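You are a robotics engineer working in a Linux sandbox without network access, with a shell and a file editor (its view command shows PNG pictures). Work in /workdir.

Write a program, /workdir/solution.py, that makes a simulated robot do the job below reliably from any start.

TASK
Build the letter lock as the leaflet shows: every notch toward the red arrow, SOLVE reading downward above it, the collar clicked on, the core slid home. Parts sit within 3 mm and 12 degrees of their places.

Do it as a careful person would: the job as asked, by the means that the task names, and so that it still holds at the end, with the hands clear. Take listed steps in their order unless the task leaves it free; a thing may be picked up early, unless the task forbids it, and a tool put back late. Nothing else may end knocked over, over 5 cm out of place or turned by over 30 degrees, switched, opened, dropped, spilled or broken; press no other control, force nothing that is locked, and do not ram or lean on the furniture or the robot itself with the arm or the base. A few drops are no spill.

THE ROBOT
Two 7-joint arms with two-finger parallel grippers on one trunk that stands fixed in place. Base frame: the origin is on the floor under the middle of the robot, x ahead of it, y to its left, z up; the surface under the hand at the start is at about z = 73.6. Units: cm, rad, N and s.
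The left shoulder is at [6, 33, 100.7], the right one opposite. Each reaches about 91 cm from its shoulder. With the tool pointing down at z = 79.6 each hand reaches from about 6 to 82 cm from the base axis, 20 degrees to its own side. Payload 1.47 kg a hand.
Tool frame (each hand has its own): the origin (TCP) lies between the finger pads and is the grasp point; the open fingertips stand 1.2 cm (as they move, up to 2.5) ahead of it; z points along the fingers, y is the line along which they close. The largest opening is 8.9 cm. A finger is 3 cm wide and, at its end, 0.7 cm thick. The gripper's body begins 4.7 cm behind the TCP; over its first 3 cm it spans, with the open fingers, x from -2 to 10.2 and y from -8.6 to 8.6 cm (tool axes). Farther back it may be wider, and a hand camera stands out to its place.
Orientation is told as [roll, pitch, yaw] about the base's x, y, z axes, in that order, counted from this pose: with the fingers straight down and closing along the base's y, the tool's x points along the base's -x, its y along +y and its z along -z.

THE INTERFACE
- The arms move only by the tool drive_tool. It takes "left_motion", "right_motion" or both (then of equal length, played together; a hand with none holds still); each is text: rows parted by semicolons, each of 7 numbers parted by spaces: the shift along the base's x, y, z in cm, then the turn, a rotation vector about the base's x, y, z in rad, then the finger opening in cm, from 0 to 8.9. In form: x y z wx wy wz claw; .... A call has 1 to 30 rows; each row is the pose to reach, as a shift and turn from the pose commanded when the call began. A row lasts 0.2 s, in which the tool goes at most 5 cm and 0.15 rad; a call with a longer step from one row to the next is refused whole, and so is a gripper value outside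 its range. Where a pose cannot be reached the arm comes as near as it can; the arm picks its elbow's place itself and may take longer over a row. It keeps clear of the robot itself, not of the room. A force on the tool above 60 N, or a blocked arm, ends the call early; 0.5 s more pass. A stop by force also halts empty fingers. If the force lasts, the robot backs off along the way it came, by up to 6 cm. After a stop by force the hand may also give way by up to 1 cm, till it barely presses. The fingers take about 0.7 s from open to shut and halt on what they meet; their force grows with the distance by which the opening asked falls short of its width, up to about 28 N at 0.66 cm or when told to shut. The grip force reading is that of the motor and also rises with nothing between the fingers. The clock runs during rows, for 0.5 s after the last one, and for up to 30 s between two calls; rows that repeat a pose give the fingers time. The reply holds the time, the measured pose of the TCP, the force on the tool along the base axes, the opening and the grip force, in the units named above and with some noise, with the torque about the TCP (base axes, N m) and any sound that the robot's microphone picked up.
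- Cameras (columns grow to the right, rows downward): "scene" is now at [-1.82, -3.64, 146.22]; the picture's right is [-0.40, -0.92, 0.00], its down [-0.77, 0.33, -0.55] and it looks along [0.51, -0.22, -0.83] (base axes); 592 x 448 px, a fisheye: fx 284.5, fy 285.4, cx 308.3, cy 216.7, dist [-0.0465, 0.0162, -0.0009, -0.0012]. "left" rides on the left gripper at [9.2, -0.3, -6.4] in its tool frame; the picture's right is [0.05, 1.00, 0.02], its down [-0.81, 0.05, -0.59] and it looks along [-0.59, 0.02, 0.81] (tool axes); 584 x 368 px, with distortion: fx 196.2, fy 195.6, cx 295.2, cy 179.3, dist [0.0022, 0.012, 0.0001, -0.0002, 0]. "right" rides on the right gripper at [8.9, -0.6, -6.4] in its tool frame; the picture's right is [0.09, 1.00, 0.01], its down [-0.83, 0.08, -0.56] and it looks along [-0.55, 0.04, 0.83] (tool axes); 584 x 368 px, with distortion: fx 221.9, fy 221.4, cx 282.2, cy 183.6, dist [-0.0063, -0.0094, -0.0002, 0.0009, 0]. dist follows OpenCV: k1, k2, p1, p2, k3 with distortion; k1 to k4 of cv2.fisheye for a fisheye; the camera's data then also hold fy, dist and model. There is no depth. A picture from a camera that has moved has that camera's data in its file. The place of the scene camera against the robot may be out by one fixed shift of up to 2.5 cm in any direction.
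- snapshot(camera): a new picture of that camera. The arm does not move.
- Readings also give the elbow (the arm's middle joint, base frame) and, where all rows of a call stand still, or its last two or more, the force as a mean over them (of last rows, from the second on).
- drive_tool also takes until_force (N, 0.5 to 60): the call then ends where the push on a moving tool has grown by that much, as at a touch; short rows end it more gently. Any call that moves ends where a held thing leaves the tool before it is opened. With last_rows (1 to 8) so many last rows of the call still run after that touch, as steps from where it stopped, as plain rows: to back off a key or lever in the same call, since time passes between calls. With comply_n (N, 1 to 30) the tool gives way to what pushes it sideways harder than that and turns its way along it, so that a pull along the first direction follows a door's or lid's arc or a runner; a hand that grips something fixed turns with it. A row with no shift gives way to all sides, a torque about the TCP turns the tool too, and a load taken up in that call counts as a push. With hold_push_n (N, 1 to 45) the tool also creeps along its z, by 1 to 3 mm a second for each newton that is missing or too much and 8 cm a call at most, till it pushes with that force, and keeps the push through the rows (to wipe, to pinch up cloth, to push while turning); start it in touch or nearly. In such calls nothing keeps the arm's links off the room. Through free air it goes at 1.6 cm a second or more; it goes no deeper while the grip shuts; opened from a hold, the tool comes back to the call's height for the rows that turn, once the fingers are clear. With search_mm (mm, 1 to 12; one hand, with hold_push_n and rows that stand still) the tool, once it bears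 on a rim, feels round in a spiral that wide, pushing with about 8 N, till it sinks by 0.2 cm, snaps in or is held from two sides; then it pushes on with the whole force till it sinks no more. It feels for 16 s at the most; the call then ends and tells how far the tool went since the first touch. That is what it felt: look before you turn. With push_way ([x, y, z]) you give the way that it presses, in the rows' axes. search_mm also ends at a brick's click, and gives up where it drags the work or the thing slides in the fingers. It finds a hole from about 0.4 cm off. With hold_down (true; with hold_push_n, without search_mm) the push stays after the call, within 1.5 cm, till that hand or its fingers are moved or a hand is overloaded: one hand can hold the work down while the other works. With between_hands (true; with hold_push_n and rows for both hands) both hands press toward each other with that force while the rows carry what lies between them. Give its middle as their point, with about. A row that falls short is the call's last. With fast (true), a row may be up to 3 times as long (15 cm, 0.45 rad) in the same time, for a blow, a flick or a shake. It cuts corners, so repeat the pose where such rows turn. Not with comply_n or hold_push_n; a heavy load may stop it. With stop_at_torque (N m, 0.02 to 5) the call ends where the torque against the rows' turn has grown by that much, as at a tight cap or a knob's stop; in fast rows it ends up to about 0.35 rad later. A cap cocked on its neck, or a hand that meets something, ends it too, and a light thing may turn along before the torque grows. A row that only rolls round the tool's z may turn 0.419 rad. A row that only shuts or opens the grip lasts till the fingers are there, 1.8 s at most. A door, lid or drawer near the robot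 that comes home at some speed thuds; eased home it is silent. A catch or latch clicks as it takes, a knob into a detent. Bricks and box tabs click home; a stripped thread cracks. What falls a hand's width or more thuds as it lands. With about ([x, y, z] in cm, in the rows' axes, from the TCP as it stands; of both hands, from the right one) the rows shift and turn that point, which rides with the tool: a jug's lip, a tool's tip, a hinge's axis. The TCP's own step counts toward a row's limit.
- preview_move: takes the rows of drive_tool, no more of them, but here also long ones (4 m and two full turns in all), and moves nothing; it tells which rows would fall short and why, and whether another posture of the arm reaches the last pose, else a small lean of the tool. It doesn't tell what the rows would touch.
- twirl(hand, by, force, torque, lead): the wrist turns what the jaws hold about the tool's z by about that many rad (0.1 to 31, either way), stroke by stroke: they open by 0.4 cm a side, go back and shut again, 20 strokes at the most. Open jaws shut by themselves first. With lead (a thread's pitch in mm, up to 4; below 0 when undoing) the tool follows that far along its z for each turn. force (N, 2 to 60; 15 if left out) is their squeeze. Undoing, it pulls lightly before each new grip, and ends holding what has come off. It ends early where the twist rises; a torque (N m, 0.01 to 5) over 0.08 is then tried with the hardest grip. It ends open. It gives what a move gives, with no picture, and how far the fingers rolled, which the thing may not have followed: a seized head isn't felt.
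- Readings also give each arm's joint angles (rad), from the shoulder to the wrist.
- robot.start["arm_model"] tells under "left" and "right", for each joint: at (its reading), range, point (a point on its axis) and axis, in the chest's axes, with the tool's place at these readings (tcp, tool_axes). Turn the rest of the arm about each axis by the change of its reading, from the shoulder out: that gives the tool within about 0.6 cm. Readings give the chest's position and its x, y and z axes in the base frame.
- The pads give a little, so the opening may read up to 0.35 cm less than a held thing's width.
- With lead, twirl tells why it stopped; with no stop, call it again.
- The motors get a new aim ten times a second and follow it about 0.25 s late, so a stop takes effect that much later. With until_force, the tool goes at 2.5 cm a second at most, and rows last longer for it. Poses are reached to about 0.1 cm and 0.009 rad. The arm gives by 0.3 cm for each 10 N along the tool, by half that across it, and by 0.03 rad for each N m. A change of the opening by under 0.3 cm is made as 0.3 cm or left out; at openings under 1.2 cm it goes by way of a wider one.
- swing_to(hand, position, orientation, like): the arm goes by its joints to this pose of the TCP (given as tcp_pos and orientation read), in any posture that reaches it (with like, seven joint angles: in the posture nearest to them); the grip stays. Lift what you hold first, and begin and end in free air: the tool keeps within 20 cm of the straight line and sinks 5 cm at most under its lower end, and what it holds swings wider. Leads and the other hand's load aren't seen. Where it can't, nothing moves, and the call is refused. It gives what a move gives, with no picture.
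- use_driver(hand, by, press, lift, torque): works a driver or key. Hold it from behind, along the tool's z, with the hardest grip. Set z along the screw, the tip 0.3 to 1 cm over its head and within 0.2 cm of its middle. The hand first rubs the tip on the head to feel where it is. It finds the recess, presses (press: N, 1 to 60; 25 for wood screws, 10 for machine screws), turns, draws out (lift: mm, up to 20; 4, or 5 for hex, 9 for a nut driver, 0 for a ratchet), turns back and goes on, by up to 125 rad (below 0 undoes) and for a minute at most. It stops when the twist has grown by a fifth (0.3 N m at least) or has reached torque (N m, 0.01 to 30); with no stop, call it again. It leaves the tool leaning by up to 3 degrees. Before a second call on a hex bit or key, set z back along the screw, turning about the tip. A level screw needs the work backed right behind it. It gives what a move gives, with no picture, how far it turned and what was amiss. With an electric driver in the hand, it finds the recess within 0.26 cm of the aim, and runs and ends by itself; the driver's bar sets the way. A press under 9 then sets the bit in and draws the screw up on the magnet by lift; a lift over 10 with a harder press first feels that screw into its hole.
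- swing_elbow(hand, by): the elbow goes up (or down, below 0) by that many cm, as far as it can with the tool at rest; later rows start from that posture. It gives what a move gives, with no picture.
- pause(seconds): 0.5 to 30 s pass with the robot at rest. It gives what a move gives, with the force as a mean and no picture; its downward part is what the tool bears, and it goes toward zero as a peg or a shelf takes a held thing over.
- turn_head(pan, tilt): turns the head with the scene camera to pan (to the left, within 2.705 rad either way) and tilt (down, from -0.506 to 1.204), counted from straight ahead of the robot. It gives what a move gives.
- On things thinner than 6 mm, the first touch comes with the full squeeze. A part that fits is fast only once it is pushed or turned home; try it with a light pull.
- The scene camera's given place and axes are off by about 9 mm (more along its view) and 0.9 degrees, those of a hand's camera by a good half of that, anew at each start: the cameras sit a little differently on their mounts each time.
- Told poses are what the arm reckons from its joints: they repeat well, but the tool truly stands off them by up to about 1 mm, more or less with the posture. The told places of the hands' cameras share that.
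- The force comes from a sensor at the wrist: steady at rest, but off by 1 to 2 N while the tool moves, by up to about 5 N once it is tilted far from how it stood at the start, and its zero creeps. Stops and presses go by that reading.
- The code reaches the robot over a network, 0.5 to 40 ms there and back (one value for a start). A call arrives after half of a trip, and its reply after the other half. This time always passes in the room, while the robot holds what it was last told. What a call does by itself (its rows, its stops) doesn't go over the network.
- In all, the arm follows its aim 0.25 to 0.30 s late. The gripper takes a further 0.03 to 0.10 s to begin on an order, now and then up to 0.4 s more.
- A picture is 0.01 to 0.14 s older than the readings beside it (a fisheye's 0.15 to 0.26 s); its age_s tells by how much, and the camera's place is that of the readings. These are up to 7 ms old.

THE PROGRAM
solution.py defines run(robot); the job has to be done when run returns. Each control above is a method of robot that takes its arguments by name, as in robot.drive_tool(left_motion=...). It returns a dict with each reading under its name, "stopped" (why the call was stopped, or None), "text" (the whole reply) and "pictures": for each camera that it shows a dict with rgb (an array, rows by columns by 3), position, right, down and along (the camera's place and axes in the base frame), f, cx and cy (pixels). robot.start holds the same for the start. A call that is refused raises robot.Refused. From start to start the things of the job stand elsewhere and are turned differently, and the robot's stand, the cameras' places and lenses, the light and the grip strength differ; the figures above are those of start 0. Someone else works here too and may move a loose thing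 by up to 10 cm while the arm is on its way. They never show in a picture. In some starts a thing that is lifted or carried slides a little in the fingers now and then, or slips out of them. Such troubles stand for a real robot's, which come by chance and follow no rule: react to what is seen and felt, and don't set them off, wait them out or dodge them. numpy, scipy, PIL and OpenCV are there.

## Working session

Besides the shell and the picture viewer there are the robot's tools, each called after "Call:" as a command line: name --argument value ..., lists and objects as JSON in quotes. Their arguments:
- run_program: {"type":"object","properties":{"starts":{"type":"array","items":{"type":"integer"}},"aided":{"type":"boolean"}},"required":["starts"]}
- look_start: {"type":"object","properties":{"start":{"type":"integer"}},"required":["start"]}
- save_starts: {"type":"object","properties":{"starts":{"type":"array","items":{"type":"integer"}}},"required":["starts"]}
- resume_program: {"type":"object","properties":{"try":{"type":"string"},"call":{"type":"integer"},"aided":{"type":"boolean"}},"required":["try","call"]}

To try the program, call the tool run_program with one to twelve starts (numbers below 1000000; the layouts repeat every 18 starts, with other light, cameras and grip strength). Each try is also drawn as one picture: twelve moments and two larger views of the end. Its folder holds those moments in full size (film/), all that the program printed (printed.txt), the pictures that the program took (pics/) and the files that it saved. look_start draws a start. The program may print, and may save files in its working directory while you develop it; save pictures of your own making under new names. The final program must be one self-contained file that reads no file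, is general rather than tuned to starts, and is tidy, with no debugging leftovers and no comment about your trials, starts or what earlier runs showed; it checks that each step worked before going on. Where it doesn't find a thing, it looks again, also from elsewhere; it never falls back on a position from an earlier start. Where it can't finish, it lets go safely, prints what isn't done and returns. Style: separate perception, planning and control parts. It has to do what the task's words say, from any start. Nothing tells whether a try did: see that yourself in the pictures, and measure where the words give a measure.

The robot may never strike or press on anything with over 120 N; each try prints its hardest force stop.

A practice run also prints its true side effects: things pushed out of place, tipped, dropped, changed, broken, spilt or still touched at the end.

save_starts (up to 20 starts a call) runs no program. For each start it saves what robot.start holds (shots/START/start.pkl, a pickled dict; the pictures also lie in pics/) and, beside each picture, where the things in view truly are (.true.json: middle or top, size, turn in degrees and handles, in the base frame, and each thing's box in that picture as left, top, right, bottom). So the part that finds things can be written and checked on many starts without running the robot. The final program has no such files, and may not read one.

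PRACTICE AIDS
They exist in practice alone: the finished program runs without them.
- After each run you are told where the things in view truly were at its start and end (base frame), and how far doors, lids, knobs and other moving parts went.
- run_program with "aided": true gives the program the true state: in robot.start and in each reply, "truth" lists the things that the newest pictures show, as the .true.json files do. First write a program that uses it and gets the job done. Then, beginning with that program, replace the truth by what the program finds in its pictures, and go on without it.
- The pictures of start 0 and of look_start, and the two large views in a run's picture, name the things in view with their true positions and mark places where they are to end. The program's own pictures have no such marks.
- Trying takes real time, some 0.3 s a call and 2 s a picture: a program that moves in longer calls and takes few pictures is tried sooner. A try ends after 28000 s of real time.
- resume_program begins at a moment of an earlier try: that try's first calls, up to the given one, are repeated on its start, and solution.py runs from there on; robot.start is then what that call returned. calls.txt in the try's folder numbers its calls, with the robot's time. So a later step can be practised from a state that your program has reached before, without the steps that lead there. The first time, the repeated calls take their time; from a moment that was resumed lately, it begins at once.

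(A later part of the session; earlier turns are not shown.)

Call:
run_program --starts '[126,133,136,140,128,129]'

```text
start 126: the program ran to its end; ended at 3230 s after 1641 calls; force stops 0; side effects: none; picture: runs/025_start126/film.png
truly, at the start (base frame, cm): lock stand middle [43.2, -21.5, 82.1], turned 170.0 degrees; spacer ring middle [36.8, 12.6, 75.0], turned 93.0 degrees; brass tumbler middle [46.2, 26.8, 75.1], turned 75.0 degrees; letter ring middle [37.0, -37.5, 75.6], turned 137.0 degrees; spacer ring middle [45.8, 13.5, 75.4], turned 126.0 degrees; brass tumbler middle [42.8, 22.0, 75.6], turned -101.0 degrees; letter ring middle [39.4, -53.3, 75.6], turned 53.0 degrees; spacer ring middle [26.5, -49.9, 75.4], turned 115.0 degrees; brass tumbler middle [54.0, 12.4, 75.6], turned 162.0 degrees; letter ring middle [39.2, -44.4, 75.6], turned 162.0 degrees; spacer ring middle [54.7, -1.6, 75.4], turned 174.0 degrees; brass tumbler middle [39.5, -0.2, 75.6], turned 8.0 degrees; letter ring middle [46.7, -46.1, 75.6], turned -84.0 degrees; spacer ring middle [64.5, 8.4, 75.4], turned -164.0 degrees; brass tumbler middle [70.0, 18.0, 75.6], turned -96.0 degrees; letter ring middle [52.5, -38.6, 75.6], turned -73.0 degrees
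truly, at the end (base frame, cm): lock stand middle [43.2, -21.5, 82.1], turned 170.0 degrees; spacer ring middle [43.1, -21.5, 78.7], turned 170.0 degrees; brass tumbler middle [46.2, 26.8, 75.1], turned 75.0 degrees; letter ring middle [37.0, -37.5, 75.6], turned 137.0 degrees; spacer ring middle [45.8, 13.5, 75.4], turned 126.0 degrees; brass tumbler middle [42.8, 22.0, 75.6], turned -101.0 degrees; letter ring middle [34.3, -50.8, 75.6], turned 58.0 degrees; spacer ring middle [26.5, -49.9, 75.4], turned 115.0 degrees; brass tumbler middle [54.0, 12.4, 75.6], turned 162.0 degrees; letter ring middle [39.2, -44.4, 75.6], turned 162.0 degrees; spacer ring middle [43.2, -21.5, 80.6], turned 170.0 degrees; letter ring middle [46.7, -46.1, 75.6], turned -84.0 degrees; spacer ring middle [64.5, 8.4, 75.4], turned -164.0 degrees; brass tumbler middle [70.0, 18.0, 75.6], turned -96.0 degrees; letter ring middle [43.2, -21.4, 79.6], turned 110.0 degrees; toothed core middle [59.1, -25.5, 81.4], turned 159.0 degrees
tumbler 1: the tumbler sits askew between the fingers
tumbler 1: the tumbler sits askew between the fingers
tumbler 1: the tumbler looks different each time
tumbler 1: the tumbler sits askew between the fingers
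ring E: no letter ring can be found
tumbler 2: the tumbler is not between the fingers
tumbler 2: the tumbler sits askew between the fingers
tumbler 2: the tumbler sits askew between the fingers
tumbler 2: the tumbler looks different each time
tumbler 2: the tumbler looks different each time
tumbler 2: the tumbler looks different each time
tumbler 2: the tumbler looks different each time
Not done: tumbler 2, ring V, spacer 3, tumbler 3, ring L, spacer 4, tumbler 4, ring O, spacer 5, tumbler 5, ring S, collar, core
real time 3690 s, cpu 1144 s

start 133: the program ran to its end; ended at 962 s after 643 calls; force stops 0; side effects: none; picture: runs/025_start133/film.png
truly, at the start (base frame, cm): lock stand middle [55.9, -16.3, 82.8], turned -2.0 degrees; spacer ring middle [36.9, -7.6, 76.3], turned -98.0 degrees; brass tumbler middle [39.9, 8.3, 76.5], turned -33.0 degrees; letter ring middle [70.3, -39.9, 76.4], turned 98.0 degrees; spacer ring middle [42.1, -22.4, 76.3], turned -105.0 degrees; brass tumbler middle [34.3, 1.0, 76.5], turned 24.0 degrees; letter ring middle [51.4, -48.5, 76.4], turned 2.0 degrees; spacer ring middle [62.2, -51.1, 76.3], turned -97.0 degrees; brass tumbler middle [39.6, 20.2, 76.5], turned 172.0 degrees; letter ring middle [56.1, -31.9, 76.4], turned -93.0 degrees; spacer ring middle [68.8, -16.8, 76.3], turned -65.0 degrees; brass tumbler middle [62.0, 4.1, 76.5], turned 5.0 degrees; letter ring middle [58.4, -39.1, 76.4], turned 119.0 degrees; spacer ring middle [62.9, 21.6, 75.8], turned 94.0 degrees; brass tumbler middle [54.3, 12.2, 76.5], turned -150.0 degrees; letter ring middle [66.2, -29.1, 76.4], turned -110.0 degrees
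truly, at the end (base frame, cm): lock stand middle [55.9, -16.3, 82.8], turned -2.0 degrees; spacer ring middle [56.0, -16.3, 81.3], turned -1.0 degrees; letter ring middle [56.0, -16.3, 87.8], turned 119.0 degrees; spacer ring middle [55.9, -16.3, 79.4], turned -1.0 degrees; letter ring middle [56.0, -16.3, 82.2], turned 59.0 degrees; spacer ring middle [55.9, -16.2, 83.2], turned -2.0 degrees; letter ring middle [56.0, -16.3, 80.4], turned -63.0 degrees; spacer ring middle [56.0, -16.2, 85.1], turned -2.0 degrees; brass tumbler middle [56.0, -16.3, 87.9], turned -1.0 degrees; letter ring middle [55.9, -16.3, 84.1], turned -122.0 degrees; spacer ring middle [56.0, -16.3, 86.9], turned -1.0 degrees; letter ring middle [56.0, -16.3, 86.0], turned 179.0 degrees; toothed core middle [56.0, -16.4, 85.2], turned -5.0 degrees; lock collar middle [55.9, -16.3, 89.1], turned -3.0 degrees; orange t-shirt middle [62.1, 45.7, 79.3], its own corners (two of the hem, then the upper outer ends) [[56.7, 42.3, 75.1], [61.2, 47.0, 75.1], [72.0, 47.0, 75.1], [65.2, 41.6, 75.4]], the middle of its top edge [67.4, 45.0, 79.6], 16% lying open
ring L: the letter ring is no longer where it was
collar: the collar is not between the fingers
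The lock is built.
real time 1360 s, cpu 96 s

start 136: the program ran to its end; ended at 832 s after 543 calls; force stops 0; side effects: none; picture: runs/025_start136/film.png
truly, at the start (base frame, cm): lock stand middle [51.5, 2.0, 83.4], turned -91.0 degrees; spacer ring middle [38.3, -5.2, 76.5], turned 44.0 degrees; brass tumbler middle [42.0, 43.9, 76.7], turned 20.0 degrees; letter ring middle [43.6, -16.0, 76.7], turned 160.0 degrees; spacer ring middle [39.4, 22.1, 76.5], turned 60.0 degrees; brass tumbler middle [41.9, 6.7, 76.7], turned -34.0 degrees; letter ring middle [68.2, -20.4, 76.7], turned 57.0 degrees; spacer ring middle [48.6, 14.8, 76.5], turned 74.0 degrees; brass tumbler middle [57.7, 42.1, 76.7], turned 66.0 degrees; letter ring middle [44.3, -33.0, 76.7], turned -28.0 degrees; spacer ring middle [64.5, 5.1, 76.5], turned 51.0 degrees; brass tumbler middle [66.3, 36.2, 76.7], turned -174.0 degrees; letter ring middle [59.5, -29.9, 76.7], turned 179.0 degrees; spacer ring middle [58.0, 31.7, 76.5], turned -23.0 degrees; brass tumbler middle [41.4, 30.0, 76.7], turned 122.0 degrees; letter ring middle [55.4, -14.5, 76.7], turned -103.0 degrees
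truly, at the end (base frame, cm): lock stand middle [51.5, 2.0, 83.4], turned -91.0 degrees; spacer ring middle [51.4, 2.1, 83.9], turned -92.0 degrees; letter ring middle [51.5, 2.0, 80.9], turned -152.0 degrees; spacer ring middle [51.5, 2.0, 81.9], turned -92.0 degrees; letter ring middle [51.5, 2.0, 88.9], turned 29.0 degrees; spacer ring middle [51.4, 2.1, 85.9], turned -91.0 degrees; letter ring middle [51.6, 2.0, 82.9], turned -32.0 degrees; spacer ring middle [51.5, 2.0, 87.9], turned -91.0 degrees; letter ring middle [51.6, 2.0, 86.9], turned 89.0 degrees; spacer ring middle [51.5, 2.0, 79.9], turned -91.0 degrees; letter ring middle [51.6, 2.0, 84.9], turned 150.0 degrees; toothed core middle [51.4, 2.0, 86.1], turned -91.0 degrees; lock collar middle [51.5, 2.0, 90.2], turned -91.0 degrees
The lock is built.
real time 1252 s, cpu 61 s

start 140: the program ran to its end; ended at 1062 s after 658 calls; force stops 0; side effects: none; picture: runs/025_start140/film.png
truly, at the start (base frame, cm): lock stand middle [43.3, -3.3, 83.5], turned -84.0 degrees; spacer ring middle [56.4, 12.8, 76.6], turned 17.0 degrees; brass tumbler middle [46.5, 25.9, 76.8], turned 80.0 degrees; letter ring middle [37.4, -21.4, 76.8], turned 171.0 degrees; spacer ring middle [32.9, -44.0, 76.6], turned 30.0 degrees; brass tumbler middle [51.7, 22.9, 76.8], turned -5.0 degrees; letter ring middle [37.2, -30.4, 76.8], turned -150.0 degrees; spacer ring middle [43.7, 15.6, 76.6], turned 103.0 degrees; brass tumbler middle [44.9, 7.4, 76.8], turned 163.0 degrees; letter ring middle [53.4, -22.3, 76.8], turned 95.0 degrees; spacer ring middle [66.8, 28.4, 76.6], turned -159.0 degrees; brass tumbler middle [60.6, 36.3, 76.1], turned 66.0 degrees; letter ring middle [62.1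, -29.2, 76.8], turned 164.0 degrees; spacer ring middle [76.5, 15.0, 76.4], turned -103.0 degrees; brass tumbler middle [72.9, 8.7, 76.8], turned -60.0 degrees; letter ring middle [50.6, -43.8, 76.8], turned 158.0 degrees
truly, at the end (base frame, cm): lock stand middle [43.3, -3.3, 83.5], turned -84.0 degrees; spacer ring middle [43.4, -3.3, 80.0], turned -84.0 degrees; letter ring middle [43.3, -3.4, 80.9], turned -144.0 degrees; spacer ring middle [43.3, -3.4, 83.9], turned -85.0 degrees; letter ring middle [43.3, -3.3, 82.9], turned -24.0 degrees; spacer ring middle [43.3, -3.4, 81.9], turned -84.0 degrees; letter ring middle [43.4, -3.3, 84.9], turned 154.0 degrees; spacer ring middle [43.3, -3.3, 85.9], turned -84.0 degrees; letter ring middle [43.4, -3.4, 88.8], turned 36.0 degrees; spacer ring middle [43.3, -3.3, 87.8], turned -84.0 degrees; brass tumbler middle [43.3, -3.4, 88.8], turned -84.0 degrees; letter ring middle [43.4, -3.3, 86.8], turned 95.0 degrees; toothed core middle [43.2, -3.4, 86.1], turned -86.0 degrees; lock collar middle [43.3, -3.3, 90.1], turned -85.0 degrees
spacer 5: no spacer can be reached
The lock is built.
real time 1530 s, cpu 120 s

start 128: the program ran to its end; ended at 1189 s after 741 calls; force stops 0; side effects: none; picture: runs/025_start128/film.png
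truly, at the start (base frame, cm): lock stand middle [45.5, 1.4, 83.3], turned -5.0 degrees; spacer ring middle [45.6, 17.2, 76.7], turned 95.0 degrees; brass tumbler middle [43.7, 26.5, 76.9], turned 86.0 degrees; letter ring middle [38.7, -13.7, 76.9], turned 74.0 degrees; spacer ring middle [66.5, -0.5, 76.7], turned 21.0 degrees; brass tumbler middle [67.1, 29.0, 76.9], turned 180.0 degrees; letter ring middle [47.1, -36.9, 76.9], turned 101.0 degrees; spacer ring middle [46.1, -11.4, 76.7], turned -23.0 degrees; brass tumbler middle [50.7, 39.2, 76.9], turned 67.0 degrees; letter ring middle [51.3, -29.2, 76.9], turned -164.0 degrees; spacer ring middle [73.1, 20.7, 76.7], turned -13.0 degrees; brass tumbler middle [60.6, 41.9, 75.6], turned -90.0 degrees; letter ring middle [65.3, -20.4, 76.9], turned -50.0 degrees; spacer ring middle [35.6, -29.6, 76.7], turned 165.0 degrees; brass tumbler middle [59.8, 20.3, 76.9], turned 148.0 degrees; letter ring middle [64.9, -28.7, 76.9], turned 45.0 degrees
truly, at the end (base frame, cm): lock stand middle [45.5, 1.4, 83.3], turned -5.0 degrees; spacer ring middle [45.5, 1.4, 79.9], turned -5.0 degrees; letter ring middle [45.5, 1.4, 84.7], turned -125.0 degrees; spacer ring middle [45.5, 1.4, 87.5], turned -5.0 degrees; brass tumbler middle [45.5, 1.4, 88.5], turned -6.0 degrees; letter ring middle [45.5, 1.4, 80.9], turned -66.0 degrees; spacer ring middle [45.5, 1.4, 81.8], turned -7.0 degrees; letter ring middle [45.5, 1.4, 82.8], turned 54.0 degrees; spacer ring middle [45.5, 1.4, 85.6], turned -5.0 degrees; letter ring middle [45.5, 1.5, 88.4], turned 114.0 degrees; spacer ring middle [45.5, 1.4, 83.7], turned -5.0 degrees; letter ring middle [45.5, 1.4, 86.5], turned 175.0 degrees; toothed core middle [45.5, 1.2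, 85.8], turned -5.0 degrees; lock collar middle [45.5, 1.4, 89.7], turned -5.0 degrees
tumbler 2: the tumbler is not between the fingers
tumbler 2: the tumbler is not between the fingers
ring V: the letter ring is not between the fingers
The lock is built.
real time 1662 s, cpu 162 s

start 129: the program ran to its end; ended at 916 s after 623 calls; force stops 0; side effects: none; picture: runs/025_start129/film.png
truly, at the start (base frame, cm): lock stand middle [43.9, -4.4, 82.6], turned -176.0 degrees; spacer ring middle [27.9, 9.2, 76.0], turned 176.0 degrees; brass tumbler middle [31.8, 33.9, 76.2], turned -157.0 degrees; letter ring middle [28.2, -22.9, 76.2], turned -77.0 degrees; spacer ring middle [32.3, 21.6, 76.0], turned -11.0 degrees; brass tumbler middle [24.9, 18.2, 75.9], turned 56.0 degrees; letter ring middle [53.6, -37.3, 76.2], turned 36.0 degrees; spacer ring middle [53.6, 17.8, 76.0], turned 84.0 degrees; brass tumbler middle [39.5, 17.9, 76.2], turned 130.0 degrees; letter ring middle [40.3, -20.1, 76.2], turned -72.0 degrees; spacer ring middle [28.9, 0.7, 76.0], turned 125.0 degrees; brass tumbler middle [60.1, 25.2, 75.6], turned -65.0 degrees; letter ring middle [42.3, -39.3, 76.2], turned 27.0 degrees; spacer ring middle [27.4, -38.3, 76.0], turned 15.0 degrees; brass tumbler middle [39.3, 35.0, 76.2], turned -144.0 degrees; letter ring middle [53.0, -24.2, 76.2], turned -133.0 degrees
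truly, at the end (base frame, cm): lock stand middle [44.0, -4.4, 82.6], turned -176.0 degrees; spacer ring middle [44.0, -4.4, 79.2], turned -179.0 degrees; letter ring middle [43.9, -4.3, 82.0], turned -116.0 degrees; spacer ring middle [44.0, -4.3, 84.8], turned -176.0 degrees; letter ring middle [44.0, -4.3, 83.9], turned 65.0 degrees; spacer ring middle [44.0, -4.4, 83.0], turned -176.0 degrees; brass tumbler middle [44.0, -4.3, 87.7], turned -176.0 degrees; letter ring middle [43.9, -4.3, 85.8], turned 4.0 degrees; spacer ring middle [44.0, -4.4, 81.1], turned -176.0 degrees; letter ring middle [43.9, -4.3, 80.2], turned 122.0 degrees; spacer ring middle [43.9, -4.3, 86.7], turned -176.0 degrees; letter ring middle [43.9, -4.3, 87.7], turned -55.0 degrees; toothed core middle [43.9, -4.2, 85.0], turned -176.0 degrees; lock collar middle [44.0, -4.4, 88.9], turned -175.0 degrees; orange t-shirt middle [62.1, 49.7, 79.4], its own corners (two of the hem, then the upper outer ends) [[56.2, 47.2, 75.0], [61.6, 50.8, 74.9], [72.2, 48.6, 74.9], [63.1, 44.7, 74.9]], the middle of its top edge [65.4, 48.3, 80.8], 15% lying open
tumbler 5: the tumbler is not between the fingers
The lock is built.
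real time 1398 s, cpu 101 s
```

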